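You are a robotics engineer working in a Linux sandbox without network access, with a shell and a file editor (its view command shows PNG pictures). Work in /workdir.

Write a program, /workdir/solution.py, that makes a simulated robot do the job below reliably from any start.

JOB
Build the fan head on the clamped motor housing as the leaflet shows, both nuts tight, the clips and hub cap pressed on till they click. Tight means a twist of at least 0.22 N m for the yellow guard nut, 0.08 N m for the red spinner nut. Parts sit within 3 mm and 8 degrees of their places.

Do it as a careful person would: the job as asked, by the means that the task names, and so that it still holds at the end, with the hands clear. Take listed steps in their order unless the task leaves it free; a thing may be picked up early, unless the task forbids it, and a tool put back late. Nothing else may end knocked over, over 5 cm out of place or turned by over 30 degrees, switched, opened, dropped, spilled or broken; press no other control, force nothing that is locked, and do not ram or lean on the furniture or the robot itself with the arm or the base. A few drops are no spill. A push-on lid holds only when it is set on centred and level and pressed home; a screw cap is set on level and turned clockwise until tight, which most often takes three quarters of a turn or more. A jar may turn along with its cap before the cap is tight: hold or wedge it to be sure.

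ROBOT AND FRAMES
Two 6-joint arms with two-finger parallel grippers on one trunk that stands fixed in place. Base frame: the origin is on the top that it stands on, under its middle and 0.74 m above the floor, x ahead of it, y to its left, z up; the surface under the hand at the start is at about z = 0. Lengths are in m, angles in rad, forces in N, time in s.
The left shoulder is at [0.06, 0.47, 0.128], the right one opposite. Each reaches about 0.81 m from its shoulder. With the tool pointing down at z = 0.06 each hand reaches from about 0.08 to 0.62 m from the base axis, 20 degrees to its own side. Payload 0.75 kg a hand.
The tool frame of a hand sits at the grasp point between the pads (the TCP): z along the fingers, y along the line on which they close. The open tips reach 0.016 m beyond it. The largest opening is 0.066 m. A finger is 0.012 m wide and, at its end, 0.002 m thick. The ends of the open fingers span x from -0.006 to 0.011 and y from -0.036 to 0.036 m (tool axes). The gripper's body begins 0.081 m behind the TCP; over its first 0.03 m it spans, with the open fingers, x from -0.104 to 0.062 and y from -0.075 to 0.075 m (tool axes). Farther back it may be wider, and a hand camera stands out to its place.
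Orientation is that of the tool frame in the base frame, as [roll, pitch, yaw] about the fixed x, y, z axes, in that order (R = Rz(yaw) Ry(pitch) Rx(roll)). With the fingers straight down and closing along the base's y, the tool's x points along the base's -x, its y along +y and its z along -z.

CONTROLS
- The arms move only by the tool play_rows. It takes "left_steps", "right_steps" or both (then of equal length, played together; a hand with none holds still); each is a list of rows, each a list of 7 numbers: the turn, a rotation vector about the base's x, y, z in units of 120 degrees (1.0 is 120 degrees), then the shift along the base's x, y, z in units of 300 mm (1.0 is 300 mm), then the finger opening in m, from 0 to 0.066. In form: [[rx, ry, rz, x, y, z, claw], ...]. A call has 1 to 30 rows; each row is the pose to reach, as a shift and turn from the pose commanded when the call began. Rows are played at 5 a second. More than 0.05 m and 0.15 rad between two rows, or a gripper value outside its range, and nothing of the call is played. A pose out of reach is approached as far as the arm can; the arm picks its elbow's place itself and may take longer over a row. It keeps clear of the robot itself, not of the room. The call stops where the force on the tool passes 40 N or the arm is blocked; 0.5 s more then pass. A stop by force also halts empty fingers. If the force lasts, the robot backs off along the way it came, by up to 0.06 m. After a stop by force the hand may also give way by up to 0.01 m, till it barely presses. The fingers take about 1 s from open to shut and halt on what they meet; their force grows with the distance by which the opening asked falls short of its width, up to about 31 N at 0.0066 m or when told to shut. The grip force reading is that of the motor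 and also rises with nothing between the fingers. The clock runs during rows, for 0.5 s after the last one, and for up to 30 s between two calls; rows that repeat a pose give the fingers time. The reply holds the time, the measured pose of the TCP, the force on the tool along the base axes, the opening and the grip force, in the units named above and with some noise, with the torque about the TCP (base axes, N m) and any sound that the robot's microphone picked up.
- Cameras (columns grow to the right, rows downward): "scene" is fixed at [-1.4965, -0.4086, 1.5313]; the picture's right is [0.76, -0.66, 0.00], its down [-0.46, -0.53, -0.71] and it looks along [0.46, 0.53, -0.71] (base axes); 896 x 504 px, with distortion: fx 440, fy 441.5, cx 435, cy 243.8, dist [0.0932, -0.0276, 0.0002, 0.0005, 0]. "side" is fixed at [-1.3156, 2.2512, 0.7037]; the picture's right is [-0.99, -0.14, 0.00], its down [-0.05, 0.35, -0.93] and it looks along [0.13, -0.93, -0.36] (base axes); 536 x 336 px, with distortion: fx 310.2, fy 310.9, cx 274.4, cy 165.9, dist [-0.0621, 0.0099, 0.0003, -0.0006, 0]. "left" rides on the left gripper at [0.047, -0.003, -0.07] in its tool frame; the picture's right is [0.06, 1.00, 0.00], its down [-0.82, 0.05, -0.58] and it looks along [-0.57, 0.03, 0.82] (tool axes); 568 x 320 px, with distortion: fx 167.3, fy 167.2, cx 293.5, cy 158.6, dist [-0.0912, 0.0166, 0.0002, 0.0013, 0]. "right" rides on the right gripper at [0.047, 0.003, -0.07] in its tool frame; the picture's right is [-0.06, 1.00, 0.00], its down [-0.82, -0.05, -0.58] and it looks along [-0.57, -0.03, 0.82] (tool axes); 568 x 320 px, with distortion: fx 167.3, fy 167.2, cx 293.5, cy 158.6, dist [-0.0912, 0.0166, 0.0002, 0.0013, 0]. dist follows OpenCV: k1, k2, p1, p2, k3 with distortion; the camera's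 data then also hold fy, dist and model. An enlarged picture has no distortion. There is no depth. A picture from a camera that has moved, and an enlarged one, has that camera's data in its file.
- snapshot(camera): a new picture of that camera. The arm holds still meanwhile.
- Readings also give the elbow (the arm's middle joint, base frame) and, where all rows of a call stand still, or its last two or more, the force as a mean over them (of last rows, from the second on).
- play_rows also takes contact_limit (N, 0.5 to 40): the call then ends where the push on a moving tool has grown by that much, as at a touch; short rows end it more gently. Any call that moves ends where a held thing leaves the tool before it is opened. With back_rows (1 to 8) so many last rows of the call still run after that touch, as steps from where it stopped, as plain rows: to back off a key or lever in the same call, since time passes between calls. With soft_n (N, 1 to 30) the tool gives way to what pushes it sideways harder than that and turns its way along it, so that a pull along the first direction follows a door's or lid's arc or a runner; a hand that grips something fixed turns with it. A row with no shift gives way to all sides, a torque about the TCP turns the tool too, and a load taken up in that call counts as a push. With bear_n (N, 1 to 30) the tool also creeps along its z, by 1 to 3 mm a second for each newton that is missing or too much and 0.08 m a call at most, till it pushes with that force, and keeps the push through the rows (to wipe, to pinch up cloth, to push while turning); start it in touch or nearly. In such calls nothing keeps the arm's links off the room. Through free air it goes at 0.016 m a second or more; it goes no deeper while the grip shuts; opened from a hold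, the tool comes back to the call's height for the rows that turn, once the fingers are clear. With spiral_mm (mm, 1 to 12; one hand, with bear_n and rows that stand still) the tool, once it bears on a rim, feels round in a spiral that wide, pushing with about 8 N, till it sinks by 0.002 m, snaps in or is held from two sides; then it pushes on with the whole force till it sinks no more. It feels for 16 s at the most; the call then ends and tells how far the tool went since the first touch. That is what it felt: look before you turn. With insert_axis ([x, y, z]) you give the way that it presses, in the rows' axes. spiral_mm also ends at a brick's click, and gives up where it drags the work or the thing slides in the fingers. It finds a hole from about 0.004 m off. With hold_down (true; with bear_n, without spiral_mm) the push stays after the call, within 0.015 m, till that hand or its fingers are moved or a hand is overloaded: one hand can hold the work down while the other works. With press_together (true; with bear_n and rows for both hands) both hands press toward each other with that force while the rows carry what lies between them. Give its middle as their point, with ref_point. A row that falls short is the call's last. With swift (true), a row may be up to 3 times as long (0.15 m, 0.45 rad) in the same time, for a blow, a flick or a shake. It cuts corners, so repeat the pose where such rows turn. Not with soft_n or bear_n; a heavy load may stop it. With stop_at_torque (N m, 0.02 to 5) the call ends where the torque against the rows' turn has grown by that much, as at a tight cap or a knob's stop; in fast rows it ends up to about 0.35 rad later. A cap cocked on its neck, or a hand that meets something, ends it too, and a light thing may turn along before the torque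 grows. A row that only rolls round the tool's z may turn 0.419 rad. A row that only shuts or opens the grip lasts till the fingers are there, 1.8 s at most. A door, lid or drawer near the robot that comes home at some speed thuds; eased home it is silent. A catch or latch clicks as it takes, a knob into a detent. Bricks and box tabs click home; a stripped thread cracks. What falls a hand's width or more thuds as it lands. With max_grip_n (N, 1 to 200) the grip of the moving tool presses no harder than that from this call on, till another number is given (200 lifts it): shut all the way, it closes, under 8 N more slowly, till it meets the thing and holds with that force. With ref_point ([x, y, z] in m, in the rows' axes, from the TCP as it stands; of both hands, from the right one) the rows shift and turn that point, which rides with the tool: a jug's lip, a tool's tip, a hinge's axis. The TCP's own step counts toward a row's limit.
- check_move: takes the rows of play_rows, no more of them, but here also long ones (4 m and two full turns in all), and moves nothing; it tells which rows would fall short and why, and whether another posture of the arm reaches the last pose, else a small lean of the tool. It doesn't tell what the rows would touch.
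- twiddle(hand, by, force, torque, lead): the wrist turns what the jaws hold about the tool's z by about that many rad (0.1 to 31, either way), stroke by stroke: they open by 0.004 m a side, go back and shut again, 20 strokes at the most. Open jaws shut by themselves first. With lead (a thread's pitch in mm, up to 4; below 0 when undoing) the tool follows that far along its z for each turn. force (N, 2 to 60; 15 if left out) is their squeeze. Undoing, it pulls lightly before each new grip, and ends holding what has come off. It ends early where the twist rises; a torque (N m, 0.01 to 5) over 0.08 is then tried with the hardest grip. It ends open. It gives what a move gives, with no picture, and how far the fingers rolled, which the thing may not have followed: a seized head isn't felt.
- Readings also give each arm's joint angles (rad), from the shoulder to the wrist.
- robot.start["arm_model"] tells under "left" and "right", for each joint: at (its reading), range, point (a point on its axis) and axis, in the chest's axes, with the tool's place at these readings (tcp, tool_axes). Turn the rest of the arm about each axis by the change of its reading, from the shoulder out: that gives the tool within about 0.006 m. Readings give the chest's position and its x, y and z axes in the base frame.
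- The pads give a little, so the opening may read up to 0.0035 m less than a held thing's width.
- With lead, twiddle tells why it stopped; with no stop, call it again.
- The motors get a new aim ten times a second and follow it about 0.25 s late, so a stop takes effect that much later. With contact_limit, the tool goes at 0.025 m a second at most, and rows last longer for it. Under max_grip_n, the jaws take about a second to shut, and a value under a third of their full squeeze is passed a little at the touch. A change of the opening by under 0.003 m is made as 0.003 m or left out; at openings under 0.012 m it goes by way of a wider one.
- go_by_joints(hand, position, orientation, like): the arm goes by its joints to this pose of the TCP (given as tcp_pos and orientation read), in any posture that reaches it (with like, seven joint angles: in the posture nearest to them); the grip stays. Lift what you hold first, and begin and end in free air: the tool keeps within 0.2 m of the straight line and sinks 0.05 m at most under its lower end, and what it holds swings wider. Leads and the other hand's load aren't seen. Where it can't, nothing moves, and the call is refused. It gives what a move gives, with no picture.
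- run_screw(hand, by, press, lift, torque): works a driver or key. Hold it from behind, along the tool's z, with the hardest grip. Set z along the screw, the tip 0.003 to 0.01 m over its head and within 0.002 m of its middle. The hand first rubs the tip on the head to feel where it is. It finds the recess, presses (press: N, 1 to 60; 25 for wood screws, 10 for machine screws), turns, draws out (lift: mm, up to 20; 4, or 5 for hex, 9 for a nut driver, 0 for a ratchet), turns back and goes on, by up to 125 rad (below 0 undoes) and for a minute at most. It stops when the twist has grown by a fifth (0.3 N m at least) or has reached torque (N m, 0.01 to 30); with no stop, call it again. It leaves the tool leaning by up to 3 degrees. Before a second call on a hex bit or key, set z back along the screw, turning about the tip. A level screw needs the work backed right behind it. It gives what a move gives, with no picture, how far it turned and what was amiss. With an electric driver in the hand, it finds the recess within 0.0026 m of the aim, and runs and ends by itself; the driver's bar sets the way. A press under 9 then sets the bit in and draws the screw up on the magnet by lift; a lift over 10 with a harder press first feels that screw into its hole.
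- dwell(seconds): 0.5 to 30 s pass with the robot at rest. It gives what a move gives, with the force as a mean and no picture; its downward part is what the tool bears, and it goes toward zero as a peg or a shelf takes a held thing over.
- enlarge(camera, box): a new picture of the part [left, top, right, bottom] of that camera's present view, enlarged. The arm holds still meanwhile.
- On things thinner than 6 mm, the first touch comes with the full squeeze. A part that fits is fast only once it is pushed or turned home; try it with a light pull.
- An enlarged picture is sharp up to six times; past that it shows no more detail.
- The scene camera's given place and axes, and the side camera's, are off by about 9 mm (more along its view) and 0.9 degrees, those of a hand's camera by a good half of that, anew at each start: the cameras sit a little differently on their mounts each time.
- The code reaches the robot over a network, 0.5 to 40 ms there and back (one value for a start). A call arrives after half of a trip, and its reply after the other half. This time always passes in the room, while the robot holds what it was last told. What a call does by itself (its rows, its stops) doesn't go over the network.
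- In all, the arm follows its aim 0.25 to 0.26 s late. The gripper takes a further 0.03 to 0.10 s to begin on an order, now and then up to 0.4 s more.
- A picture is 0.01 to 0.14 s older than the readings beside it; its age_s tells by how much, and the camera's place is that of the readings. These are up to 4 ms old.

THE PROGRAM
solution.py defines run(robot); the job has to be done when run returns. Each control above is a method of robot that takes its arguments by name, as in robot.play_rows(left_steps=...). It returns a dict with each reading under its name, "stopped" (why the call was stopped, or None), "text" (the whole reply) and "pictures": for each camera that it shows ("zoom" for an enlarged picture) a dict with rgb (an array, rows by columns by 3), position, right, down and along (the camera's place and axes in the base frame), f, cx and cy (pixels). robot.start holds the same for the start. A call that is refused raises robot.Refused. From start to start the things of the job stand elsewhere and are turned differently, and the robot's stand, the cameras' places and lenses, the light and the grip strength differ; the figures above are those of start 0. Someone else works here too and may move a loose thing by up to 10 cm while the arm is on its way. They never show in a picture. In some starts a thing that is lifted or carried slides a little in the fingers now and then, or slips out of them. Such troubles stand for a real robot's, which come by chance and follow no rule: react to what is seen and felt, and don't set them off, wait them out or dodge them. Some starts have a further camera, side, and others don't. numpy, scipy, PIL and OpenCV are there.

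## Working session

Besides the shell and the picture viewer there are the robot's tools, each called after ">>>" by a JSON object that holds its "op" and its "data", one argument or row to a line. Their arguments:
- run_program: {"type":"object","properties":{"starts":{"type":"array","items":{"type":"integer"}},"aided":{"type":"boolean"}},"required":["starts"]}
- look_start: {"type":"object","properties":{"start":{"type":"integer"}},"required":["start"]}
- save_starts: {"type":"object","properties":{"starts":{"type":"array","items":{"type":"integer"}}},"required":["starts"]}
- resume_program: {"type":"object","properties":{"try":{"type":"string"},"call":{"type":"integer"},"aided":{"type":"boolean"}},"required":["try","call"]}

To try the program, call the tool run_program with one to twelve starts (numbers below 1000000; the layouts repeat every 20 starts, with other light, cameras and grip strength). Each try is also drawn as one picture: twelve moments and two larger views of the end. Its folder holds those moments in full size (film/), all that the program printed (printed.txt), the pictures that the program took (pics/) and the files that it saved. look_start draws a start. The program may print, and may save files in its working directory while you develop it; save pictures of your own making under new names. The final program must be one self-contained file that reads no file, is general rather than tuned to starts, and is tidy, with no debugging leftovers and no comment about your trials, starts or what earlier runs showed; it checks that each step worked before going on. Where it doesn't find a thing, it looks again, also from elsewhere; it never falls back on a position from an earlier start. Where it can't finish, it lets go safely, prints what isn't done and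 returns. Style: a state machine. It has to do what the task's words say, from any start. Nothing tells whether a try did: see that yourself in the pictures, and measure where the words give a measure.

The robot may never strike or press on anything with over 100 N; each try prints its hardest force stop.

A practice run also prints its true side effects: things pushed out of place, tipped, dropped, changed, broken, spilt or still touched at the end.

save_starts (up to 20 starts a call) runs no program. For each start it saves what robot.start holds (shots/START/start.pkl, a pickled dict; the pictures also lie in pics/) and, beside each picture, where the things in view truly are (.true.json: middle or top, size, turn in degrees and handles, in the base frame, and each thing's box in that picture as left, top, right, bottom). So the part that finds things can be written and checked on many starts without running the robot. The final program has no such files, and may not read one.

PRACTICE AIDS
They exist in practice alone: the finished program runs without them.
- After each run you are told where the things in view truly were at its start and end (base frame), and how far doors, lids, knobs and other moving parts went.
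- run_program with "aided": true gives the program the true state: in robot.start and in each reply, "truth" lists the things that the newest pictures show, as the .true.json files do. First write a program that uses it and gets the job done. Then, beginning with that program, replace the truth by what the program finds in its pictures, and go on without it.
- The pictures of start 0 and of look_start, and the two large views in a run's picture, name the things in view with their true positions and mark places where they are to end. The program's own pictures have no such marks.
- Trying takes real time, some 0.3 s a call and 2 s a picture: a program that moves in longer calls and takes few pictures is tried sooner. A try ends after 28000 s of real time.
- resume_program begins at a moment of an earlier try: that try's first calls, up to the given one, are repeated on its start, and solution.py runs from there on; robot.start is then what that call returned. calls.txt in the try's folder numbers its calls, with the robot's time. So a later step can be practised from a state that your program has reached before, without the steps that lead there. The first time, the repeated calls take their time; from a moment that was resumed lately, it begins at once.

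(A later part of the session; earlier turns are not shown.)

```bash
cd /workdir; cat src/f_bench.py src/g_eyes.py
```

```text
# ---------------------------------------------------------------- the bench: what is on it, and ways across it

class Part:
    """One thing on the bench; `thing` is where it rests, and None while it is held or not found."""

    def __init__(self, shape, step=0, base=None, bearing=0.0):
        self.shape, self.step, self.base, self.thing = shape, step, base, None
        self.place = shape.fit and level_pose(0, 0, 0, bearing) @ level_pose(shape.fit.out, 0, shape.fit.z, shape.fit.yaw)
        self.mounted, self.fastened = base is None, False
        self.last_seen = None
        self.mishaps = []       # poses of a tool in which taking or mounting it went wrong

    @property
    def seat(self):
        """Where it is to end."""
        frame = self.thing.frame if self.mounted else self.base.seat @ self.place
        return level_pose(*frame[:3, 3], yaw_of(frame))

    def sits(self, height):
        """Whether it is on its mate, less than `height` above its seat."""
        offset = self.thing.position - self.seat[:3, 3]
        return length(offset[:2]) < 4 * self.shape.fit.play and -0.003 < offset[2] < height

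    @property
    def lodged(self):
        return self.sits(self.shape.fit.mouth)


class Held:
    """A part in a hand, kept in the camera's axes."""

    def __init__(self, part, arm):
        self.part, self.shape, self.calibration = part, part.shape, arm.calibration
        self.in_camera = inverse(arm.lens.camera) @ part.thing.frame

    @property
    def in_tool(self):
        return self.calibration.mount @ self.in_camera

    def fills(self, width):
        """Whether the part may be what keeps the fingers this far apart."""
        return -0.003 < width - self.shape.hold.width < 0.003

    def hull(self):
        return apply(self.in_tool, [(x + ring * math.cos(angle), y + ring * math.sin(angle), low)
                                    for x, y, radius, low, _ in self.shape.bulk for ring in np.arange(radius, 0, -0.02)
                                    for angle in np.linspace(0, 2 * math.pi, 3 + int(ring / 0.004), endpoint=False)])


class Obstacle:
    def __init__(self, shape, frame):
        self.shape, self.position, self.back = shape, frame[:3, 3].tolist(), inverse(frame)


def clearance(points, obstacles, enough=0.03):
    """The least gap between the points and the obstacles, if it is less than `enough`."""
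    gap, columns = enough, np.ascontiguousarray(points.T)
    low, high = columns.min(1).tolist(), columns.max(1).tolist()
    for obstacle in obstacles:
        (x, y, z), shape = obstacle.position, obstacle.shape
        span, top = 1.3 * shape.size + gap, z + shape.top + gap
        if low[0] - span < x < high[0] + span and low[1] - span < y < high[1] + span and low[2] < top:
            near = (columns[2] < top) & ((columns[0] - x) ** 2 + (columns[1] - y) ** 2 < span ** 2)
            if near.any():
                gap = min(gap, shape.distance(apply(obstacle.back, points[near])).min())
    return gap


def headroom(points, obstacles):
    """The least gap that the points leave to the obstacles as they go straight up."""
    return clearance((points + np.arange(0.015, 0.13, 0.015)[:, None, None] * UP).reshape(-1, 3), obstacles)


class Bench:
    ROOM = 0.02     # kept between a travelling hand and everything else

    def __init__(self, robot, parts):
        self.world = World()
        self.arms = [Arm(robot, side, self.world) for side in ('left', 'right')]
        self.parts = parts

    def put(self, part, frame, **doubts):
        part.thing = self.world.admit(Thing(part.shape, frame, **doubts))

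    def mate(self, part, frame, rise=0.0025, tilt=0.02):
        """Notes that the part sits on its base, about at `frame`."""
        base, spin = part.base.thing, 0.015 if part.shape.keyed else 0.04
        self.put(part, inverse(base.frame) @ frame, base=base, shift=part.shape.fit.play, rise=rise, tilt=tilt, spin=spin)

    def loosen(self, part):
        """Allows for the part to have been nudged."""
        thing = part.thing
        self.put(part, nudged(thing.anchor, thing.value), base=thing.base, shift=0.003, spin=0.05, rise=thing.sigma[2], tilt=thing.sigma[3])

    @staticmethod
    def forget(part):
        if part.thing:
            part.last_seen, part.thing = part.thing.position, None

    def obstacles(self, *but):
        known = [part for part in self.parts if part.thing and part not in but]
        return [Obstacle(Stand(), np.eye(4))] + [Obstacle(part.shape, part.thing.frame) for part in known]

    @staticmethod
    def hull(arm, opening=0.0):
        points = Fingers(max(opening, arm.width)).hull()
        return points if arm.held is None else np.vstack([points, arm.held.hull()])

    def viewpoint(self, arm, target, height, facing=None, slant=0.42):
        """An easy pose from which the camera sees the point `target`, the finger tips `height` above it."""
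        bearing = arm.polar(pose(target))[1]
        obstacles, hull = self.obstacles(), self.hull(arm)
        options = []
        for extra in (0, 0.03, 0.06, 0.1):
            for swing in np.arange(-2.4, 2.5, 0.4):
                back = heading(bearing + swing) * (math.tan(slant) * (0.086 + height + extra) - 0.047)
                upright = tool_pose(target - back + UP * (height + extra + Fingers.tip), bearing + swing)
                tool = arm.eased(upright)
                gap = clearance(apply(tool, hull), obstacles)
                wish = 0 if facing is None else 3 * wrap(bearing + swing - facing) ** 2
                lean = length(step_between(upright, tool)[3:])
                options.append((arm.strain(tool) + wish + 30 * extra + 20 * lean ** 2 + 1000 * max(0, self.ROOM - gap), tool))
        return min(options, key=RATING)[1]

    def travel(self, arm, goal, opening=None):
        """Takes the hand up, across and down to `goal`, high enough to clear loose parts wherever they are."""
        start, obstacles, hull = arm.tool, self.obstacles(), self.hull(arm, opening or 0.0)
        loose = [part for part in self.parts if not (part.mounted and part.thing) and not (arm.held and arm.held.part is part)]
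        clutter = max([0.02] + [min(part.shape.top, 0.09) for part in loose])
        best = (-math.inf, None)
        for height in np.arange(min(start[2, 3], goal[2, 3]), 0.36, 0.02):
            first, last = (raised(tool, max(0, height - tool[2, 3])) for tool in (start, goal))
            for bends, across in enumerate(arm.crossings(first, last)):
                gaps = [min(points[:, 2].min() - clutter, clearance(points, obstacles))
                        for points in (apply(tool, hull) for tool in across)]
                merit = min(min(gaps), self.ROOM) - 0.0004 * bends
                if merit > best[0] and all(arm.stretch(tool)[0] < arm.REACH + 0.002 for tool in across):
                    best = (merit, first, across, last)
                if min(gaps) >= self.ROOM or min(gaps[0], gaps[-1]) == min(gaps):
                    break
            if best[0] > self.ROOM - 0.001:
                break
        if best[0] < 0.004:
            raise Trouble(f'the {arm.side} arm has no free way')
        _, first, across, last = best
        up = [arm.eased(tool) for tool in arm.sweep(start, first, 0.02)[:-1]]
        down = [arm.eased(tool) for tool in arm.sweep(last, goal, 0.02)[:-1]] + [goal] if last[2, 3] > goal[2, 3] else []
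        if not arm.follow(up + across[not first[2, 3] > start[2, 3]:] + down, opening=opening):
            raise Trouble(f'the {arm.side} arm was stopped on its way')

    def park(self, arm):
        place = arm.chain.shoulder * [1, 0.9, 0] + [0.26, 0, 0.21]
        if length(arm.tool[:3, 3] - place) > 0.03:
            self.travel(arm, tool_pose(place, 0.0))

    def make_way(self, arm):
        for other in self.arms:
            if other is not arm:
                self.park(other)

# ---------------------------------------------------------------- looking

class Eyes:
    """Finds and measures things with the hand cameras."""
    # Lookouts of the left hand (x, y, facing, lean), mirrored for the right; they are tried a round at a time.
    LOOKOUTS = [[(0.27, 0.10, 0.0, 0.5), (0.20, 0.20, 0.0, 0.0), (0.37, 0.27, 0.0, 0.0), (0.30, 0.10, -1.57, 0.0)],
                [(0.30, 0.32, 1.4, 0.0), (0.22, 0.30, -1.57, 0.0), (0.36, 0.10, 0.0, 0.15), (0.25, 0.16, -0.4, 0.65)]]
    LOOKOUT_HEIGHT = 0.28
    # How far a held part may move: along the pads, across them and up, then about these axes (nan: by its sag).
    GRIPPED = (0.0007, 0.0007, 0.0004, 0.004, 0.004, 0.04)
    STAYED = (0.00015, 0.00015, 0.00015, 0.003, 0.003, 0.004)
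    SLID = (0.0006, 0.0003, 0.002, math.nan, 0.025, 0.06)
    KNOCKED = (0.0015, 0.0003, 0.002, math.nan, 0.1, 0.06)

    def __init__(self, bench):
        self.bench, self.world = bench, bench.world

    def hiders(self, arm, view, subject, margin=0.0):
        """Tests for the points, in the camera's axes, that the fingers, a held part or other things hide."""
        camera = view.camera
        blocks = [(Fingers(view.opening), arm.calibration.mount, 0.0006 + margin / 2)]
        blocks += [(other.shape, other.back @ camera, margin) for other in self.bench.obstacles(subject)]
        if arm.held and arm.held.part is not subject:
            blocks.append((arm.held.shape, inverse(arm.held.in_camera), margin))
        return [lambda spots, shape=shape, back=back, extra=extra: shape.hide(back[:3, 3], apply(back, spots), extra)
                for shape, back, extra in blocks]

    def sight(self, arm, part, guesses):
        """Fits the part to one new close-up, from each guess (its frame in the camera's axes, and the spread)."""
        hiders, pixels = self.hiders(arm, arm.lens, part), []
        for frame, spread in guesses:
            edges = Edges(arm.lens, part.shape, frame, hiders)
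            play = 2.5 * np.sqrt(np.einsum('ijk,kl,ijl->ij', edges.motion, spread, edges.motion)) + 3
            pixels += [edges.pixels - play, edges.pixels + play] * (len(edges) >= 10)
        if not pixels:
            return []
        zoom = EDGE_NOISE * length(guesses[0][0][:3, 3]) / arm.lens.focal[0] / part.shape.rough
        view = arm.close_up(np.vstack(pixels), zoom)
        hiders = self.hiders(arm, view, part)
        sightings = [Sighting(view, part.shape, frame, spread, hiders) for frame, spread in guesses]
        return [sighting for sighting in sightings if sighting.convincing]

    def record(self, sighting, thing):
        self.world.record(sighting, thing)
        self.world.solve()

    def look(self, arm, part):
        """Measures a resting part from where the hand is; tells whether it was seen where it should be."""
        sightings = self.sight(arm, part, [self.world.expect(arm.lens, part.thing)])
        if sightings:
            self.record(sightings[0], part.thing)
        return bool(sightings)

    def find(self, arm, part):
        """The same for a loose part, which may be a little off where it was."""
        if self.look(arm, part):
            return True
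        self.bench.loosen(part)
        return self.look(arm, part)

    def circle(self, arm, part, height, swings):
        """Looks at the part from several sides; yields from each whether it was seen."""
        target = part.thing.position + UP * part.shape.top
        for swing in swings:
            self.bench.travel(arm, self.bench.viewpoint(arm, target, height, arm.polar(pose(target))[1] + swing), arm.OPEN)
            yield self.look(arm, part)

    def inspect(self, arm, part):
        """Looks at the part from where the hand is and, if need be, from two other sides."""
        return self.look(arm, part) or any(self.circle(arm, part, 0.06, (0.9, -0.9)))

    def sight_fingers(self, arm):
        frame, spread = self.world.expect(arm.lens, None)
        fingers = Fingers(arm.width)
        pixels = Edges(arm.lens, fingers, frame).pixels
        return Sighting(arm.close_up(np.vstack([pixels - 12, pixels + 12])), fingers, frame, spread)

    def look_at_fingers(self, arm):
        """Finds how the camera sits on the hand; where the fingers do not stand out clearly, tries from elsewhere."""
        sightings = [self.sight_fingers(arm)]
        for tool in [tool for other, tool in self.lookouts(None) if other is arm][1:5]:
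            if sightings[-1].share > 0.96:
                break
            self.bench.make_way(arm)
            self.bench.travel(arm, tool, arm.OPEN)
            sightings.append(self.sight_fingers(arm))
        best = max(sightings, key=lambda sighting: sighting.share)
        if not best.certain:
            raise Trouble(f'the {arm.side} camera does not see the fingers')
        self.record(best, None)

    def regard(self, arm, *changes):
        """Measures the held part anew; of the ways in which it may have moved, a later one has to fit clearly better."""
        held = arm.held
        tool = inverse(held.in_tool)
        pads = apply(tool, (0.003, 0, Fingers.tip - held.shape.hold.depth / 2))
        carry = carry_step(level_pose(*pads, math.atan2(-tool[0, 1], tool[1, 1])))
        spreads = [np.diag(np.where(np.isnan(change), held.shape.hold.sag, change)) ** 2 for change in changes]
        best = None
        for sighting in self.sight(arm, held.part, [(held.in_camera, carry @ spread @ carry.T) for spread in spreads]):
            if best is None or sighting.count > 1.15 * best.count + 2:
                best = sighting
        if best:
            held.in_camera = best.frame
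        return best is not None

    def spot(self, arm, view, part):
        """Looks closely at the places where a whole picture hints at the part; tells whether one of them is it."""
        shape, others = part.shape, self.bench.obstacles(part)
        chart = Chart(view, shape.cue, self.hiders(arm, view, part, 0.004))
        places = (place for place in chart.peaks(np.clip(shape.size, 0.02, 0.06))
                  if clearance(np.array([[*place, 0.005]]), others) > 0.002)
        turns = math.ceil((shape.period or 0) / 0.36) or 1
        for x, y in itertools.islice(places, 3):
            frames = [level_pose(x, y, 0, (shape.period or 0) * (i - turns // 2) / turns) for i in range(turns)]
            sightings = self.sight(arm, part, [self.world.expect_at(arm.lens, frame, 0.002 + 0.06 * shape.size, 0.1) for frame in frames])
            best = max(sightings, key=lambda sighting: sighting.share * sighting.count, default=None)
            if best and best.certain:
                seen = best.view.camera @ best.frame
                eye = best.view.camera[:3, 3]
                foot = eye + (seen[:3, 3] - eye) * eye[2] / (eye[2] - seen[2, 3])
                if clearance(foot[None] + UP * 0.005, others) > 0.004:
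                    self.bench.put(part, level_pose(*foot, yaw_of(seen)), shift=0.05)
                    self.record(best, part.thing)
                    return True
        return False

    def lookouts(self, near):
        """Arms and poses to search from; those round the point `near` come first."""
        if near is not None:
            target = near * [1, 1, 0]
            arm = min(self.bench.arms, key=lambda arm: length(target - arm.chain.shoulder))
            for swing in (0.0, 1.5, -1.5):
                yield arm, self.bench.viewpoint(arm, target, 0.2, arm.polar(pose(target))[1] + swing, slant=0.2)
        arms = sorted(self.bench.arms, key=lambda arm: abs(arm.tool[1, 3]))
        for lookouts in self.LOOKOUTS:
            for arm in arms:
                side = np.sign(arm.chain.shoulder[1])
                for x, y, facing, lean in lookouts:
                    yield arm, arm.eased(tool_pose((x, side * y, self.LOOKOUT_HEIGHT), side * facing, lean))
            arms.reverse()

    def search_seat(self, part):
        """Looks whether a part that was lost near its seat has stayed there."""
        seat, mouth = part.seat, part.shape.fit.mouth
        if length((part.last_seen - seat[:3, 3])[:2]) < 0.03 + part.shape.hold.out and part.last_seen[2] > 0.06:
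            arm = min(self.bench.arms, key=lambda arm: length(arm.tool[:3, 3] - seat[:3, 3]))
            self.bench.mate(part, raised(seat, mouth / 2), rise=mouth / 3, tilt=0.1)
            if not self.inspect(arm, part):
                self.bench.forget(part)
                part.last_seen = part.last_seen * [1, 1, 0]

    def search(self, parts):
        """Looks from one place after another till all these parts are found."""
        for part in parts:
            if part.thing is None and part.last_seen is not None and part.base and part.base.thing:
                self.search_seat(part)
        parts = [part for part in parts if part.thing is None]
        if not parts:
            return
        for arm, tool in self.lookouts(parts[0].last_seen):
            self.bench.make_way(arm)
            self.bench.travel(arm, tool, opening=arm.OPEN)
            view, missed = arm.picture(), set()
            for part in parts:
                if part.thing is None and part.shape.name not in missed and not self.spot(arm, view, part):
                    missed.add(part.shape.name)
            if not missed:
                return
        raise Trouble('not found: ' + ', '.join(sorted(missed)))

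    def calibrate(self, arm, housing, guards):
        """Looks at the housing and the nearest guard from several sides, which tells how the arm truly stands."""
        guard = min(guards, key=lambda part: length(part.thing.position - arm.chain.shoulder))
        self.bench.make_way(arm)
        seen = 0
        for part, height, swing in ((guard, 0.15, 0), (housing, 0.12, -0.9), (housing, 0.08, 0.9), (guard, 0.11, 1.2), (guard, 0.11, -1.2)):
            target = part.thing.position + UP * part.shape.top / 2
            self.bench.travel(arm, self.bench.viewpoint(arm, target, height, arm.polar(pose(target))[1] + swing))
            seen += self.look(arm, guard) + self.look(arm, housing)
        return seen >= 5
```

```bash
cd /workdir; grep -v " spot " runs/046_start132/log.txt | cut -c1-300 | head -60; ls runs/046_start132 runs/046_start132/film | head -60; cat runs/046_start132/*.txt | grep -i -n "truly\|start " | head
```

```text
[0 0] STATE survey None
[1 0] fingers fingers 1.00 n 69/72 moved [11.6 -4.1 -8.8  8.4  4.2  3.3]
[2 0] fingers fingers 1.00 n 72/72 moved [ 2.8 -5.9 -0.6 -0.2  3.7 -1. ]
[85 84] REPLY play_rows None None ['left hand out of reach, approached as far as the arm can']
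[85 84] TROUBLE survey the left arm was stopped on its way
[85 84] STATE recover None
[85 84] STATE survey None
[86 84] fingers fingers 0.96 n 69/72 moved [ 0.   0.  -0.1  1.3  0.   1.1]
[88 88] fingers fingers 0.99 n 71/72 moved [ 0.   0.  -0.   1.9  0.6  0.6]
[89 88] fingers fingers 0.93 n 67/72 moved [ 0.   0.   0.  -1.2  0.9 -0.2]
[92 95] fingers fingers 1.00 n 72/72 moved [ 0.  -0.  -0.  -1.2  1.2 -0.7]
[136 144] REPLY play_rows None None ['left hand out of reach, approached as far as the arm can']
[136 144] TROUBLE survey the left arm was stopped on its way
[136 144] STATE recover None
[136 144] STATE survey None
[137 144] fingers fingers 0.89 n 64/72 moved [ 0.   0.  -0.   0.1 -0.7  0.5]
[139 148] fingers fingers 0.99 n 71/72 moved [-0.   0.  -0.   1.2  0.3  0.4]
[140 148] fingers fingers 0.93 n 67/72 moved [ 0.   0.   0.  -0.7  0.4 -0.1]
[143 154] fingers fingers 1.00 n 72/72 moved [ 0.  -0.  -0.  -0.6  0.6 -0.4]
[187 203] REPLY play_rows None None ['left hand out of reach, approached as far as the arm can']
[187 203] TROUBLE survey the left arm was stopped on its way
[187 203] STATE recover None
[187 203] STATE survey None
[188 203] fingers fingers 0.96 n 69/72 moved [ 0.   0.  -0.   0.2 -0.3  0.8]
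[190 207] fingers fingers 1.00 n 72/72 moved [ 0.  -0.  -0.   0.7  0.1  0.5]
[191 207] fingers fingers 0.93 n 67/72 moved [ 0.   0.   0.  -0.4  0.2  0.1]
[194 214] fingers fingers 1.00 n 72/72 moved [ 0.  -0.  -0.  -0.3  0.4 -0.2]
[238 262] REPLY play_rows None None ['left hand out of reach, approached as far as the arm can']
[238 262] TROUBLE survey the left arm was stopped on its way
[238 262] STATE recover None
[238 262] STATE survey None
[239 262] fingers fingers 0.96 n 69/72 moved [ 0.   0.  -0.   0.1 -0.2  0.9]
[241 266] fingers fingers 0.99 n 71/72 moved [ 0.  -0.  -0.   0.5  0.1  0.4]
[242 266] fingers fingers 0.93 n 67/72 moved [ 0.   0.   0.  -0.5  0.1  0.2]
[245 273] fingers fingers 1.00 n 72/72 moved [ 0.  -0.  -0.  -0.2  0.3 -0.1]
[289 322] REPLY play_rows None None ['left hand out of reach, approached as far as the arm can']
[289 322] TROUBLE survey the left arm was stopped on its way
[289 322] STATE recover None
[289 322] STATE survey None
[290 322] fingers fingers 0.96 n 69/72 moved [ 0.   0.  -0.  -0.  -0.1  0.3]
[292 326] fingers fingers 1.00 n 72/72 moved [-0.  -0.  -0.   0.4  0.   0.3]
[293 326] fingers fingers 0.93 n 67/72 moved [ 0.   0.   0.  -0.4  0.1  0.2]
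[296 333] fingers fingers 1.00 n 72/72 moved [ 0.  -0.  -0.  -0.2  0.3 -0.1]
[340 381] REPLY play_rows None None ['left hand out of reach, approached as far as the arm can']
[340 381] TROUBLE survey the left arm was stopped on its way
[340 381] STATE finish None
[341 386] cpu 60.325147597
runs/046_start132:
calls.txt
film
film.png
log.txt
p005_all.jpg
p005_all.pkl
p017_all.jpg
p017_all.pkl
p025_all.jpg
p025_all.pkl
p033_all.jpg
p033_all.pkl
p042_all.jpg
p042_all.pkl
p048_all.jpg
p048_all.pkl
p053_all.jpg
p053_all.pkl
p058_all.jpg
p058_all.pkl
p063_all.jpg
p063_all.pkl
p067_all.jpg
p067_all.pkl
p072_all.jpg
p072_all.pkl
p077_all.jpg
p077_all.pkl
p082_all.jpg
p082_all.pkl
p094_all.jpg
p094_all.pkl
p099_all.jpg
p099_all.pkl
p104_all.jpg
p104_all.pkl
p109_all.jpg
p109_all.pkl
p115_all.jpg
p115_all.pkl
p120_all.jpg
p120_all.pkl
p125_all.jpg
p125_all.pkl
p128_all.jpg
p128_all.pkl
p133_all.jpg
p133_all.pkl
p145_all.jpg
p145_all.pkl
p150_all.jpg
p150_all.pkl
p155_all.jpg
p155_all.pkl
p160_all.jpg
p160_all.pkl
p166_all.jpg
p166_all.pkl
p171_all.jpg
```

```bash
cd /workdir; cat src/e_arm.py; cat src/i_job.py
```

```text
# ---------------------------------------------------------------- moving an arm

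class Trouble(Exception):
    """A step did not go as it should."""


def tool_pose(position, facing, lean=0.0):
    """The fingers point down, or lean out by `lean` the way that the camera is facing."""
    return pose(position, pointing_down(facing) @ turn([0, -lean, 0]))


def raised(frame, height):
    return pose(UP * height) @ frame


def withdrawn(tool, distance):
    return tool @ pose(-UP * distance)


class Arm:
    """One arm: moves the true tool to true poses in spite of soft, sticking joints."""
    OPEN = 0.066
    UPPER, FORE, HAND, CROOK = 0.306, 0.300, 0.200, 0.197     # links, and the upper arm's bend (rad)
    REACH = 0.596           # shoulder to wrist
    BEHIND = 0.025          # how far the upper arm may swing out beyond its foot
    STIFFNESS = np.array([43.0, 265.0, 227.0, 10.0, 37.0, 10.0]) * 0.8      # N m per rad
    AIM_NOISE = np.diag([0.0007] * 3 + [0.002] * 3) ** 2

    def __init__(self, robot, side, world):
        self.robot, self.side = robot, side
        self.calibration = world.admit(Calibration(robot.start, side))
        self.chain = self.calibration.chain
        self.lens = View(robot.start['pictures'][side], self.calibration)
        self.lens.rgb, self.heard = None, ''
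        self.note(robot.start)
        self.aimed, self.opening, self.held = self.angles, self.OPEN, None
        # Two sags and six frictions, learnt on the way together with the error of the commanded pose.
        self.give = np.array([0.052, 0.017, 0.0018, 0.032, 0.009, 0.003, 0.0038, 0.0022])
        self.doubt = np.diag(np.r_[[0.003] * 3, [0.006] * 3, 0.12 * self.give[:2], 0.25 * self.give[2:]]) ** 2
        self.commanded = self.chain.forward(self.command(self.angles))[0]

    def note(self, reply):
        rough = np.array(reply[self.side + '_joint angles'])[JOINTS]
        exact = self.chain.solve(tool_reading(reply, self.side), rough)
        self.angles = rough if exact is None or np.abs(exact - rough).max() > 0.01 else exact
        self.width = reply[self.side + '_grip_width']
        self.wrench = np.r_[reply[self.side + '_contact_force'], reply[self.side + '_wrist_torque']]
        self.heard += str(reply.get('heard') or '')
        self.lens.angles, self.lens.opening = self.angles, self.width

    @property
    def tool(self):
        return self.calibration.tool(self.angles)

    # ------------------------------------------------------------ postures

    def polar(self, tool):
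        """A tool pose as distance, bearing and height from the shoulder, roll and tilt."""
        x, y = tool[:2, 3] - self.chain.shoulder[:2]
        bearing = math.atan2(y, x)
        axes = turn(-UP * bearing) @ tool[:3, :3]
        tilt = np.cross(-UP, axes[:, 2])
        tilt *= math.asin(min(1.0, length(tilt))) / max(length(tilt), 1e-9)
        roll = yaw_of(turn(-tilt) @ axes @ pointing_down(0).T)
        return np.array([math.hypot(x, y), bearing, tool[2, 3], roll, tilt[0], tilt[1]])

    def from_polar(self, values):
        distance, bearing, height, roll = values[:4]
        position = self.chain.shoulder * [1, 1, 0] + heading(bearing) * distance + UP * height
        return pose(position, turn(UP * bearing) @ turn([values[4], values[5], 0]) @ pointing_down(roll))

    def stretch(self, tool):
        """How far the wrist is from the shoulder, and how far the upper arm swings out sideways behind it."""
        wrist = tool[:3, 3] - self.HAND * tool[:3, 2] - self.chain.shoulder
        reach = length(wrist)
        cosine = (self.UPPER ** 2 + reach ** 2 - self.FORE ** 2) / (2 * self.UPPER * reach)
        rise = math.asin(wrist[2] / reach) + math.acos(min(1.0, cosine)) + self.CROOK
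        return reach, self.UPPER * math.cos(rise) * wrist[1] / length(wrist[:2]) * np.sign(self.chain.shoulder[1])

    def strain(self, tool):
        """How awkward a pose is; infinite if the arm cannot take it."""
        reach, behind = self.stretch(tool)
        if not 0.19 < reach < self.REACH or behind > self.BEHIND + 0.02:
            return math.inf
        roll = abs(self.polar(tool)[3])
        if roll > 2.75:
            return math.inf
        return (max(0, reach - 0.56) / 0.03) ** 2 + (max(0, 0.3 - reach) / 0.1) ** 2 + (max(0, behind) / 0.03) ** 2 + 0.08 * roll ** 2

    def eased(self, tool):
        """The pose, leant as little as brings it within reach and keeps the upper arm in."""
        values = self.polar(tool)
        for _ in range(70):
            reach, behind = self.stretch(tool)
            if reach < self.REACH and behind < self.BEHIND:
                break
            values[5] += -0.01 if reach > 0.5 else 0.01
            tool = self.from_polar(values)
        return tool

    def sweep(self, first, second, stride=0.035):
        """Poses from `first` (left out) to `second`, swept round the shoulder."""
        start, change = self.polar(first), self.polar(second) - self.polar(first)
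        way = max(length(change[:3] * [1, start[0], 1]), 0.25 * (abs(change[1] + change[3]) + length(change[4:])))
        count = max(1, math.ceil(way / stride))
        return [self.from_polar(start + change * i / count) for i in range(1, count + 1)]

    def crossings(self, first, last):
        """Ways from one pose to another: the plain sweep, then with the hand drawn in for the swing."""
        ends = [self.polar(first), self.polar(last)]
        nearer = min(ends[0][0], ends[1][0])
        for radius in (None, nearer, max(nearer - 0.08, 0.22)):
            corners = [first, *(self.from_polar(np.r_[radius, end[1:]]) for end in ends if radius), last]
            yield [self.eased(tool) for tool in [first] + [tool for leg in zip(corners, corners[1:]) for tool in self.sweep(*leg)]]

    # ------------------------------------------------------------ commands

    def slack(self, angles):
        """What `give` is multiplied by to tell each joint's sag and friction in this posture."""
        points = self.chain.forward(angles)[2][:, :2]
        lever = length(points[4] - points[1])
        sag, friction = np.zeros((2, 6, 8))
        sag[1, 0], sag[2, 1] = lever, length(points[4] - points[2])
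        friction[:, 2:] = np.diag([1, lever + 0.156, 1, 1, 1, 1])
        return sag, friction

    def command(self, angles, ways=np.zeros(6)):
        """The command that leaves the joints at `angles` when they come there in the given directions."""
        sag, friction = self.slack(angles)
        return angles - sag @ self.give + ways * (friction @ self.give)

    def play(self, commands, opening, **options):
        """Plays commanded joint angles as rows; tells whether the robot played them to the end."""
        poses, last = [], self.commanded
        for command in commands:
            tool = self.chain.forward(command)[0]
            shift, spin = tool[:3, 3] - last[:3, 3], turn_vector(tool[:3, :3] @ last[:3, :3].T)
            parts = max(1, math.ceil(max(length(shift) / 0.048, length(spin) / 0.145)))
            poses += [pose(last[:3, 3] + shift * i / parts, turn(spin * i / parts) @ last[:3, :3]) for i in range(1, parts + 1)]
            last = tool
        while poses:
            count = min(len(poses), 20 if 30 < len(poses) < 40 else 30)
            batch, poses, origin = poses[:count], poses[count:], self.commanded
            rows = [[*(turn_vector(tool[:3, :3] @ origin[:3, :3].T) / (2 * math.pi / 3)),
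                     *((tool[:3, 3] - origin[:3, 3]) / 0.3), opening] for tool in batch]
            reply = self.robot.play_rows(**{self.side + '_steps': np.array(rows).tolist()}, **options)
            self.note(reply)
            self.commanded, self.opening = batch[-1], opening
            if reply['stopped'] or any('out of reach' in key for key in reply):
                self.lose_command()
                return False
        return True

    def lose_command(self):
        """The robot has changed its aim by itself, so that the arm stays where it is."""
        self.commanded = self.chain.forward(self.command(self.angles))[0]
        self.doubt[:6, :6] += np.diag([0.005] * 3 + [0.02] * 3) ** 2

    def track(self, path, opening=None, free=True, start=None):
        """Takes the joints through `path`, each led by its friction, and leaves them at ease."""
        path = np.array([self.angles if start is None else start, *path])
        self.aimed = path[-1]
        ways = np.clip(np.diff(path, axis=0) * (len(path) - 1) / 0.0008, -1, 1)
        commands = [self.command(angles, way) for angles, way in zip(path[:-1], [ways[0], *ways])]
        commands += [self.command(path[-1] + left * (path[-2] - path[-1]), ways[-1]) for left in (0.4, 0.1, 0, 0)]
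        done = self.play(commands + [self.command(path[-1])], self.opening if opening is None else opening)
        if done and free:
            self.learn(path, ways[-1])
        return done

    def learn(self, path, ways):
        """Refines sag, friction and the commanded pose from how far the joints ended off their aim."""
        tool, jacobian, _ = self.chain.forward(path[-1])
        sag, friction = self.slack(path[-1])
        back = np.linalg.inv(jacobian)
        slopes = np.hstack([back[:, :3], back[:, 3:] @ tool[:3, :3], sag - ways[:, None] * friction])
        stuck = (np.abs(ways) < 1) | (np.abs(path[-1] - path[max(0, len(path) - 4)]) < 0.003)
        noise = back @ self.AIM_NOISE @ back.T + np.diag(0.0004 + stuck * 2 * (friction @ self.give)) ** 2
        travel = min(np.abs(path[-1] - path[0]).max(), 1.0)
        self.doubt[:6, :6] += np.diag([0.0001 + 0.0005 * travel] * 3 + [0.0002 + 0.0015 * travel] * 3) ** 2
        misses = self.angles - path[-1]
        weights = np.linalg.inv(slopes @ self.doubt @ slopes.T + noise)
        gain = self.doubt @ slopes.T @ weights / max(1.0, misses @ weights @ misses / 40)
        step = gain @ misses
        self.doubt -= gain @ slopes @ self.doubt
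        self.commanded = pose(self.commanded[:3, 3] + step[:3], self.commanded[:3, :3] @ turn(step[3:6]))
        self.give = np.maximum(self.give + step[6:], 0.0005)

    def follow(self, tools, **options):
        path = [self.angles]
        for tool in tools:
            path.append(self.calibration.angles_for(tool, path[-1]))
            if path[-1] is None:
                raise Trouble(f'the {self.side} arm cannot reach a place on its way')
        return self.track(path[1:], **options)

    def glide(self, tool, stride=0.01, **options):
        return self.follow(self.sweep(self.tool, tool, stride), **options)

    def trim(self, goal, point, within=0.0003):
        """With the wrist alone, brings a point that rides with the tool right above its place at `goal`."""
        for _ in range(5):
            tool = self.tool
            miss = np.r_[(apply(goal, point) - apply(tool, point))[:2], turn_vector(goal[:3, :3] @ tool[:3, :3].T)[2]]
            if length(miss * [1, 1, 0.1]) < within:
                break
            jacobian = self.chain.forward(self.angles + self.calibration.value[:6])[1][:, 3:]
            slopes = np.vstack([(jacobian[:3] - cross_matrix(tool[:3, :3] @ point) @ jacobian[3:])[:2], jacobian[5]])
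            start = np.r_[self.aimed[:3], self.angles[3:]]
            self.track([start + np.r_[0, 0, 0, np.clip(np.linalg.solve(slopes, miss), -0.03, 0.03)]], start=start)

    def settle(self, goal, point, within):
        """Brings the tool to `goal` with the whole arm and then with the wrist; tells whether it is close to it."""
        for leeway in (0.0018, 0.0022, 0.0028, 0.0035):
            if length(goal[:3, 3] - self.tool[:3, 3]) > leeway:
                self.glide(goal, 0.005)
            if abs(goal[2, 3] - self.tool[2, 3]) < leeway:
                self.trim(goal, point, within)
                if abs(goal[2, 3] - self.tool[2, 3]) < leeway + 0.0005:
                    return True
        return False

    def feel_down(self, goal, careful=0.0):
        """Lowers the tool to `goal` or till it sinks no more, in shorter steps while it is more than `careful` above it."""
        gap = self.tool[2, 3] - goal[2, 3]
        while gap > 0.001:
            self.glide(raised(goal, max(gap - (0.0055 if gap > careful else 0.009), -0.003)), 0.004, free=False)
            before, gap = gap, self.tool[2, 3] - goal[2, 3]
            if gap > before - 0.001:
                break

    def push(self, force):
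        """Bears down with about this force, the elbow holding back by its friction; 0 leaves the arm at ease."""
        bend = self.chain.forward(self.angles)[1][2] * -force / self.STIFFNESS
        return self.play([self.command(self.angles + bend, np.sign(bend) * [0, 0, -1.4, 0, 0, 0])] * 2, self.opening)

    def press(self, forces, floor):
        """Bears down harder and harder till something clicks, or the tool skids or is down at `floor`; tells whether it clicked."""
        start = self.tool
        for force in forces:
            skids = length((self.tool - start)[:2, 3]) > 0.004
            if 'snap' in self.heard or skids or self.tool[2, 3] < floor or not self.push(force):
                break
        self.push(0)
        return 'snap' in self.heard

    def roll(self, angle, drop=0.0, **options):
        """Turns the last joint to `angle` while the shoulder lets the hand sink by `drop`."""
        change = np.array([0, -drop / self.chain.forward(self.angles)[1][2, 1], 0, 0, 0, angle - self.angles[5]])
        count = max(1, math.ceil(abs(change[5]) / 0.14))
        ways = np.sign(change) * [0, 0.7, 0, 0, 0, 1]
        return self.play([self.command(self.angles + change * i / count, ways) for i in range(1, count + 1)], self.opening, **options)

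    def wind(self, angle):
        """Winds the last joint's command on by a small angle; tells the twist that resists."""
        self.play([self.chain.solve(self.commanded, self.angles) + np.eye(6)[5] * angle] * 2, self.opening)
        return self.wrench[5]

    def set_fingers(self, opening):
        reply = self.robot.play_rows(**{self.side + '_steps': [[0.0] * 6 + [opening]] * 3})
        self.opening = opening
        self.note(reply)

    # ------------------------------------------------------------ pictures

    def picture(self, box=None):
        if box is None:
            reply = self.robot.snapshot(camera=self.side)
        else:
            reply = self.robot.enlarge(camera=self.side, box=[float(edge) for edge in box])
        picture = reply['pictures'][self.side if box is None else 'zoom']
        self.heard += str(reply.get('heard') or '')
        exact = self.chain.solve(camera_pose(picture) @ inverse(self.calibration.drawn_mount), self.angles)
        return View(picture, self.calibration, self.angles if exact is None else exact, self.width)

    def close_up(self, pixels, zoom=6.0):
        """A picture, enlarged by `zoom` at most, that takes in the given pixels."""
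        size = np.array([self.lens.width, self.lens.height], float)
        low, high = np.clip(pixels.min(0), 0, size), np.clip(pixels.max(0), 0, size)
< truncated lines 281-302 >
...f.uncalibrated = list(self.bench.arms)
        self.move, self.turned = None, np.eye(4)
        self.attempts = 0

    def run(self):
        state = self.survey
        while state:
            try:
                state = state()
            except (Trouble, self.robot.Refused, np.linalg.LinAlgError) as trouble:
                print(f'{state.__name__}: {trouble}')
                self.attempts += 3 if state in (self.survey, self.choose) else 1
                state = self.recover if self.attempts < 2 * self.ATTEMPTS else self.finish

    # ------------------------------------------------------------ what the states share

    @property
    def arm(self):
        return self.move.arm

    @property
    def part(self):
        return self.move.part

    @property
    def target(self):
        return (self.part.seat if self.move.station.seat else self.move.station.frame) @ self.turned

    @property
    def height(self):
        """How far the held part is above its target."""
        return (self.arm.tool @ self.arm.held.in_tool)[2, 3] - self.target[2, 3]

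    def aim(self, height):
        """The pose of the tool that holds the part at this height above its target."""
        return raised(self.target, height) @ inverse(self.arm.held.in_tool)

    def check_hold(self, *changes):
        if not self.arm.held.fills(self.arm.width):
            raise Trouble(f'the {self.part.shape.name} is not in the fingers')
        self.eyes.regard(self.arm, *(changes or (Eyes.STAYED, Eyes.SLID)))

    def take_bearings(self):
        """Measures the newest large thing of the fan, or the pin that a clip is to go on, from where the hand is."""
        base = self.part.base
        return self.eyes.look(self.arm, base if base in self.pins else [part for part in self.landmarks if part.mounted][-1])

    def find_pin(self):
        """Measures the pin afresh, as the guards can turn a little, with the held clip out of the line of sight."""
        arm, pin = self.arm, self.part.base
        self.bench.mate(pin, self.rear.seat @ pin.place, rise=0.0006, tilt=0.005)
        pin.mounted = True
        for ahead in (0.018, 0.03):
            arm.glide(arm.eased(pose(-heading(yaw_of(arm.tool)) * ahead) @ self.aim(0.02 + ahead)))
            if self.take_bearings():
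                return arm.glide(arm.eased(self.aim(0.03)))
        raise Trouble('the pin for the clip is not to be seen')

    def blame(self, trouble):
        """Notes how the tool stood, so that the next plan takes another way."""
        self.part.mishaps.append(self.arm.tool)
        return Trouble(trouble)

    # ------------------------------------------------------------ finding and choosing

    def survey(self):
        """Finds the large things and calibrates both arms on them."""
        for arm in self.uncalibrated:
            self.eyes.look_at_fingers(arm)
        self.eyes.search([self.leaflet, self.housing, self.front, self.rear])
        for arm in sorted(self.uncalibrated, key=lambda arm: abs(arm.tool[1, 3])):
            if not self.eyes.calibrate(arm, self.housing, [self.front, self.rear]):
                self.bench.world.discard(arm.calibration)
                for part in (self.housing, self.front, self.rear):
                    self.bench.forget(part)
                raise Trouble(f'the {arm.side} camera did not see the housing and a guard well')
            self.uncalibrated.remove(arm)
        return self.choose

    def choose(self):
        left = [part for part in self.parts if not part.mounted]
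        if not left or self.attempts >= self.ATTEMPTS:
            return self.finish
        self.eyes.search(sorted(left, key=lambda part: -part.shape.size))
        due = self.planner.allot([part for part in left if part.step == left[0].step])
        small = [part for part in left if part not in (self.rear, self.front)]
        move = (due is self.rear and self.planner.clear_up(small)) or self.planner.plan(due)
        if move.part is None:
            self.bench.forget(due)
            raise Trouble(f'no hand can take the {due.shape.name} to its seat')
        self.move, self.turned = move, np.eye(4)
        return self.measure if due is self.front and move.station.seat else self.approach

    def measure(self):
        """Finds anew how the rear guard is turned on its key, as its pins are to meet the eyes of the front guard."""
        self.bench.make_way(self.arm)
        self.bench.mate(self.rear, self.housing.thing.frame @ self.rear.thing.anchor, rise=0.0006, tilt=0.005)
        if sum(self.eyes.circle(self.arm, self.rear, 0.11, (-1.0, 0.0, 1.0))) < 2:
            raise Trouble('the pins of the rear guard are not to be seen')
        return self.approach

    # ------------------------------------------------------------ picking up

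    def approach(self):
        """Comes down to just above the part, and makes sure on the way that it is still there."""
        arm, part, shape = self.arm, self.part, self.part.shape
        proud = shape.top - shape.hold.floor
        self.bench.make_way(arm)
        self.bench.travel(arm, self.move.short_of_grip(self.move.depth or 0.035 + max(proud, 0.4 * shape.size)), shape.hold.opening)
        if self.eyes.find(arm, part):
            arm.glide(self.move.short_of_grip(min(proud, 0.012) + (0.012 if self.move.depth else 0.006)))
            if self.eyes.find(arm, part):
                return self.grasp if self.move.source else self.tamp
        self.bench.forget(part)
        raise Trouble(f'the {shape.name} is not where it was')

    def grasp(self):
        arm, part = self.arm, self.part
        if not arm.settle(part.thing.frame @ self.move.grip, (0, 0, Fingers.tip), 0.0015):
            self.bench.forget(part)
            raise self.blame(f'the fingers did not get down to the {part.shape.name}')
        arm.set_fingers(0.0)
        lodged = part.lodged
        arm.held, arm.heard, part.fastened = Held(part, arm), '', False
        self.bench.forget(part)
        self.check_hold(Eyes.GRIPPED, Eyes.KNOCKED)
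        if lodged and self.move.station.seat and (part.shape.fit.thread or part.shape.fit.snaps):
            return self.fasten
        return self.lift

    def lift(self):
        """Lifts the part, sideways out from under the fan if need be."""
        arm, hold = self.arm, self.part.shape.hold
        hull, obstacles = self.bench.hull(arm), self.move.source.obstacles
        if self.move.depth:
            arm.glide(arm.eased(withdrawn(arm.tool, self.move.depth)))
        away = (arm.tool[:3, 3] - self.housing.thing.position) * [1, 1, 0]
        outs = [pose(away / length(away) * shift) @ raised(arm.tool, 0.012) for shift in (0, 0.02, 0.04, 0.06)]
        out = max(outs, key=lambda tool: min(0.01, headroom(apply(tool, hull), obstacles)))
        if out is not outs[0] and arm.tool[2, 3] < self.rear.seat[2, 3]:
            arm.glide(outs[0])
            arm.glide(out)
        arm.glide(arm.eased(raised(arm.tool, 0.02 + 0.45 * hold.out)))
        self.check_hold()
        return self.carry

    # ------------------------------------------------------------ putting in place

    def carry(self):
        arm, station = self.arm, self.move.station
        effort, self.turned = station.best_turn(arm)
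        if effort == math.inf:
            self.turned = np.eye(4)
            raise Trouble(f'the {self.part.shape.name} cannot be put in place as it is held')
        self.bench.travel(arm, arm.eased(self.aim(station.rise + 0.012)))
        self.check_hold()
        return self.insert if station.seat else self.set_down

    def set_down(self):
        self.attempts += 1
        self.arm.glide(self.aim(0.005))
        self.arm.feel_down(self.aim(-0.001))
        return self.release

    def insert(self):
        """Lines the part up over its mate and lowers it; where it sits up on a rim, tries again a little aside."""
        arm, fit = self.arm, self.part.shape.fit
        changes = [Eyes.STAYED, Eyes.SLID]
        for tries, aside in enumerate([np.zeros(3)] * 2 + [heading(angle) * 0.0012 for angle in (0, 3.14, 1.57, 4.71)]):
            if self.part.base in self.pins:
                self.find_pin()
            arm.glide(self.aim(fit.mouth + 0.005))
            self.check_hold(*changes)
            self.take_bearings()
            hover = pose(aside) @ self.aim(max(self.height, fit.mouth + 0.003))
            if length(step_between(hover, arm.tool) * [1, 1, 1, 0.1, 0.1, 0.1]) > 0.0025:
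                arm.glide(raised(hover, 0.002), 0.003)
            arm.trim(hover, arm.held.in_tool[:3, 3], 0.0005)
            arm.feel_down(pose(aside) @ self.aim(fit.rest), fit.mouth - fit.rest - 0.003)
            if self.height < fit.rest + (0.003 + 0.0005 * tries if fit.snaps else 0.002):
                return self.fasten
            changes = [Eyes.STAYED, Eyes.SLID, Eyes.KNOCKED]
        raise self.blame(f'the {self.part.shape.name} does not go on')

    def fasten(self):
        fit = self.part.shape.fit
        self.part.fastened = not (fit.thread or fit.snaps)
        return self.screw if fit.thread else self.press if fit.snaps else self.release

    def press(self):
        """Presses the part home as it is held, as long as it does not slide in the fingers."""
        self.part.fastened = self.arm.press((8, 12, 15, 18, 20, 22, 24), self.aim(-0.002)[2, 3])
        return self.release

    def tamp(self):
        """Presses the part home with the shut finger tips, which bear more than a grip does; more briskly each time."""
        arm, part = self.arm, self.part
        goal = part.thing.frame @ self.move.grip
        arm.heard = ''
        arm.set_fingers(0.0)
        arm.glide(raised(goal, 0.005))
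        arm.trim(goal, apply(inverse(self.move.grip), UP * part.shape.top), 0.0005)
        arm.feel_down(raised(goal, -0.002))
        part.fastened |= arm.press(range(12, 37, 4 * min(1 + len(part.mishaps), 3)), goal[2, 3] - 0.008)
        part.mishaps.append(goal)
        self.bench.mate(part, part.seat)
        arm.glide(arm.eased(raised(arm.tool, 0.016)))
        arm.set_fingers(part.shape.hold.opening)
        return self.verify

    def screw(self):
        """Runs the nut down stroke by stroke, with a new grip for each, and tightens it."""
        arm, shape = self.arm, self.part.shape
        thread, height = shape.fit.thread, min(self.height, shape.fit.rest)
        grip_height = -(inverse(arm.held.in_tool)[2, 3])
        sense = -np.sign(arm.chain.forward(arm.angles)[1][5, 5])
        for _ in range(math.ceil(shape.fit.mouth / thread.pitch * math.pi / self.STROKE) + 2):
            start, level = arm.angles[5], arm.tool[2, 3]
            ran_free = arm.roll(sense * self.STROKE, thread.pitch * abs(sense * self.STROKE - start) / (2 * math.pi), stop_at_torque=thread.snug)
            height = max(0.0, height - thread.pitch * abs(arm.angles[5] - start) / (2 * math.pi))
            if ran_free:
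                arm.feel_down(raised(arm.tool, level - arm.tool[2, 3]))     # a nut that has not caught rises with the hand
            else:
                self.part.fastened = self.tighten(sense)
                arm.push(0)
                if self.part.fastened:
                    break
            arm.set_fingers(shape.hold.opening)
            arm.track([np.r_[arm.angles[:5], angle] for angle in np.linspace(arm.angles[5], -sense * self.STROKE, 40)[1:]])
            goal = tool_pose(self.target[:3, 3] + UP * (height - grip_height), yaw_of(arm.tool) + math.pi)
            arm.settle(goal, (0, 0, Fingers.tip), 0.0008)
            arm.set_fingers(0.0)
            if not arm.held.fills(arm.width):
                raise Trouble(f'the {shape.name} is not in the fingers')
        return self.release

    def tighten(self, sense):
        """Winds the wrist on in small steps; tells whether the twist rose as high as it has to."""
        arm, thread = self.arm, self.part.shape.fit.thread
        twists = [0.0]
        while len(twists) < 16 and np.mean(twists[-2:]) < thread.aim and abs(arm.angles[5]) < self.STROKE + 0.15:
            twists.append(arm.wind(sense * 0.02))
        return max(np.convolve(twists, [0.5, 0.5])) > thread.enough

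    def release(self):
        arm, part, shape = self.arm, self.part, self.part.shape
        frame = arm.tool @ arm.held.in_tool
        arm.set_fingers(min(shape.hold.width + 0.008, arm.OPEN))
        arm.held = None
        if self.move.station.seat:
            height = 0.0 if part.fastened else np.clip(frame[2, 3] - self.target[2, 3], 0.002, shape.fit.mouth)
            self.bench.mate(part, level_pose(*self.target[:3, 3] + UP * height, yaw_of(self.target if shape.keyed else frame)))
        else:
            self.bench.put(part, level_pose(*frame[:2, 3], 0.0, yaw_of(frame)), shift=0.002, spin=0.06)
        arm.glide(arm.eased(raised(arm.tool, max(shape.top - shape.hold.floor, 0.3 * shape.size) + 0.012)))
        return self.verify

    def verify(self):
        """Looks whether the part has stayed where it was left, and whether that is its place."""
        arm, part = self.arm, self.part
        if not self.eyes.inspect(arm, part):
            self.bench.forget(part)
            raise Trouble(f'the {part.shape.name} is not where it was left')
        if self.move.station.seat:
            if not part.fastened or not part.sits(0.002) or length(part.thing.frame[:2, 2]) > 0.07:
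                raise Trouble(f'the {part.shape.name} is not home')
            part.mounted, self.attempts = True, 0
        return self.choose

    # ------------------------------------------------------------ when something is amiss, and at the end

    def recover(self):
        """Sets down what is still held, to grip it anew, or else takes the open hand up and away."""
        if self.move is None:
            return self.survey if self.uncalibrated else self.choose
        arm = self.arm
        arm.push(0)
        if arm.held and arm.held.fills(arm.width):
            self.move.station = self.planner.stowage(arm)
            return self.carry
        if arm.held:
            self.part.last_seen, arm.held = arm.tool[:3, 3], None
        arm.set_fingers(max(arm.opening, self.part.shape.hold.opening))
        arm.glide(arm.eased(withdrawn(arm.tool, self.move.depth) if self.move.depth else raised(arm.tool, 0.04)))
        self.move = None
        return self.choose

    def finish(self):
        for arm in self.bench.arms:
            try:
                if arm.held:
                    arm.feel_down(raised(arm.tool, -(arm.tool @ arm.held.in_tool)[2, 3]), 0.36)
                    arm.set_fingers(arm.OPEN)
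                    arm.held = None
                self.bench.park(arm)
            except (Trouble, self.robot.Refused) as trouble:
                print(trouble)
        left = [part.shape.name for part in self.parts if not part.mounted]
        print('Not mounted: ' + ', '.join(left) if left else 'The fan head is built.')


def run(robot):
    Job(robot).run()
```

```bash
cd /workdir; grep "grey rear" runs/046_start132/log.txt | awk '{m=0; for(i=7;i<=11;i++) if($i>m) m=$i; print $1,$2,m}' | sort -k3 -n | tail -8; python3 dev/grid.py /tmp/g.jpg 3 1.0 runs/046_start132/p0{05,17,25,33,42,48,53,58,63,67,72,77}_all.jpg; cat dev/grid.py
```

```text
[325 359] 0.26
[68 60] 0.42
[59 46] 0.44
[263 288] 0.45
[314 347] 0.45
[212 228] 0.46
[110 110] 0.47
[161 169] 0.49
import sys,cv2,numpy as np
# usage: grid.py out cols scale [rot] files...
out=sys.argv[1];cols=int(sys.argv[2]);sc=float(sys.argv[3]);fs=sys.argv[4:]
rot=False
if fs[0]=='rot':rot=True;fs=fs[1:]
ims=[]
for f in fs:
    a=cv2.imread(f)
    if rot:a=cv2.rotate(a,cv2.ROTATE_180)
    a=cv2.resize(a,None,fx=sc,fy=sc,interpolation=cv2.INTER_CUBIC if sc>1 else cv2.INTER_AREA)
    cv2.putText(a,f.split('/')[-1][:-4],(3,14),0,0.5,(0,255,255),1);ims.append(a)
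h=max(a.shape[0] for a in ims);w=max(a.shape[1] for a in ims)
n=(len(ims)+cols-1)//cols
G=np.zeros((n*h,cols*w,3),np.uint8)
for i,a in enumerate(ims):G[i//cols*h:i//cols*h+a.shape[0],i%cols*w:i%cols*w+a.shape[1]]=a
cv2.imwrite(out,G)
```

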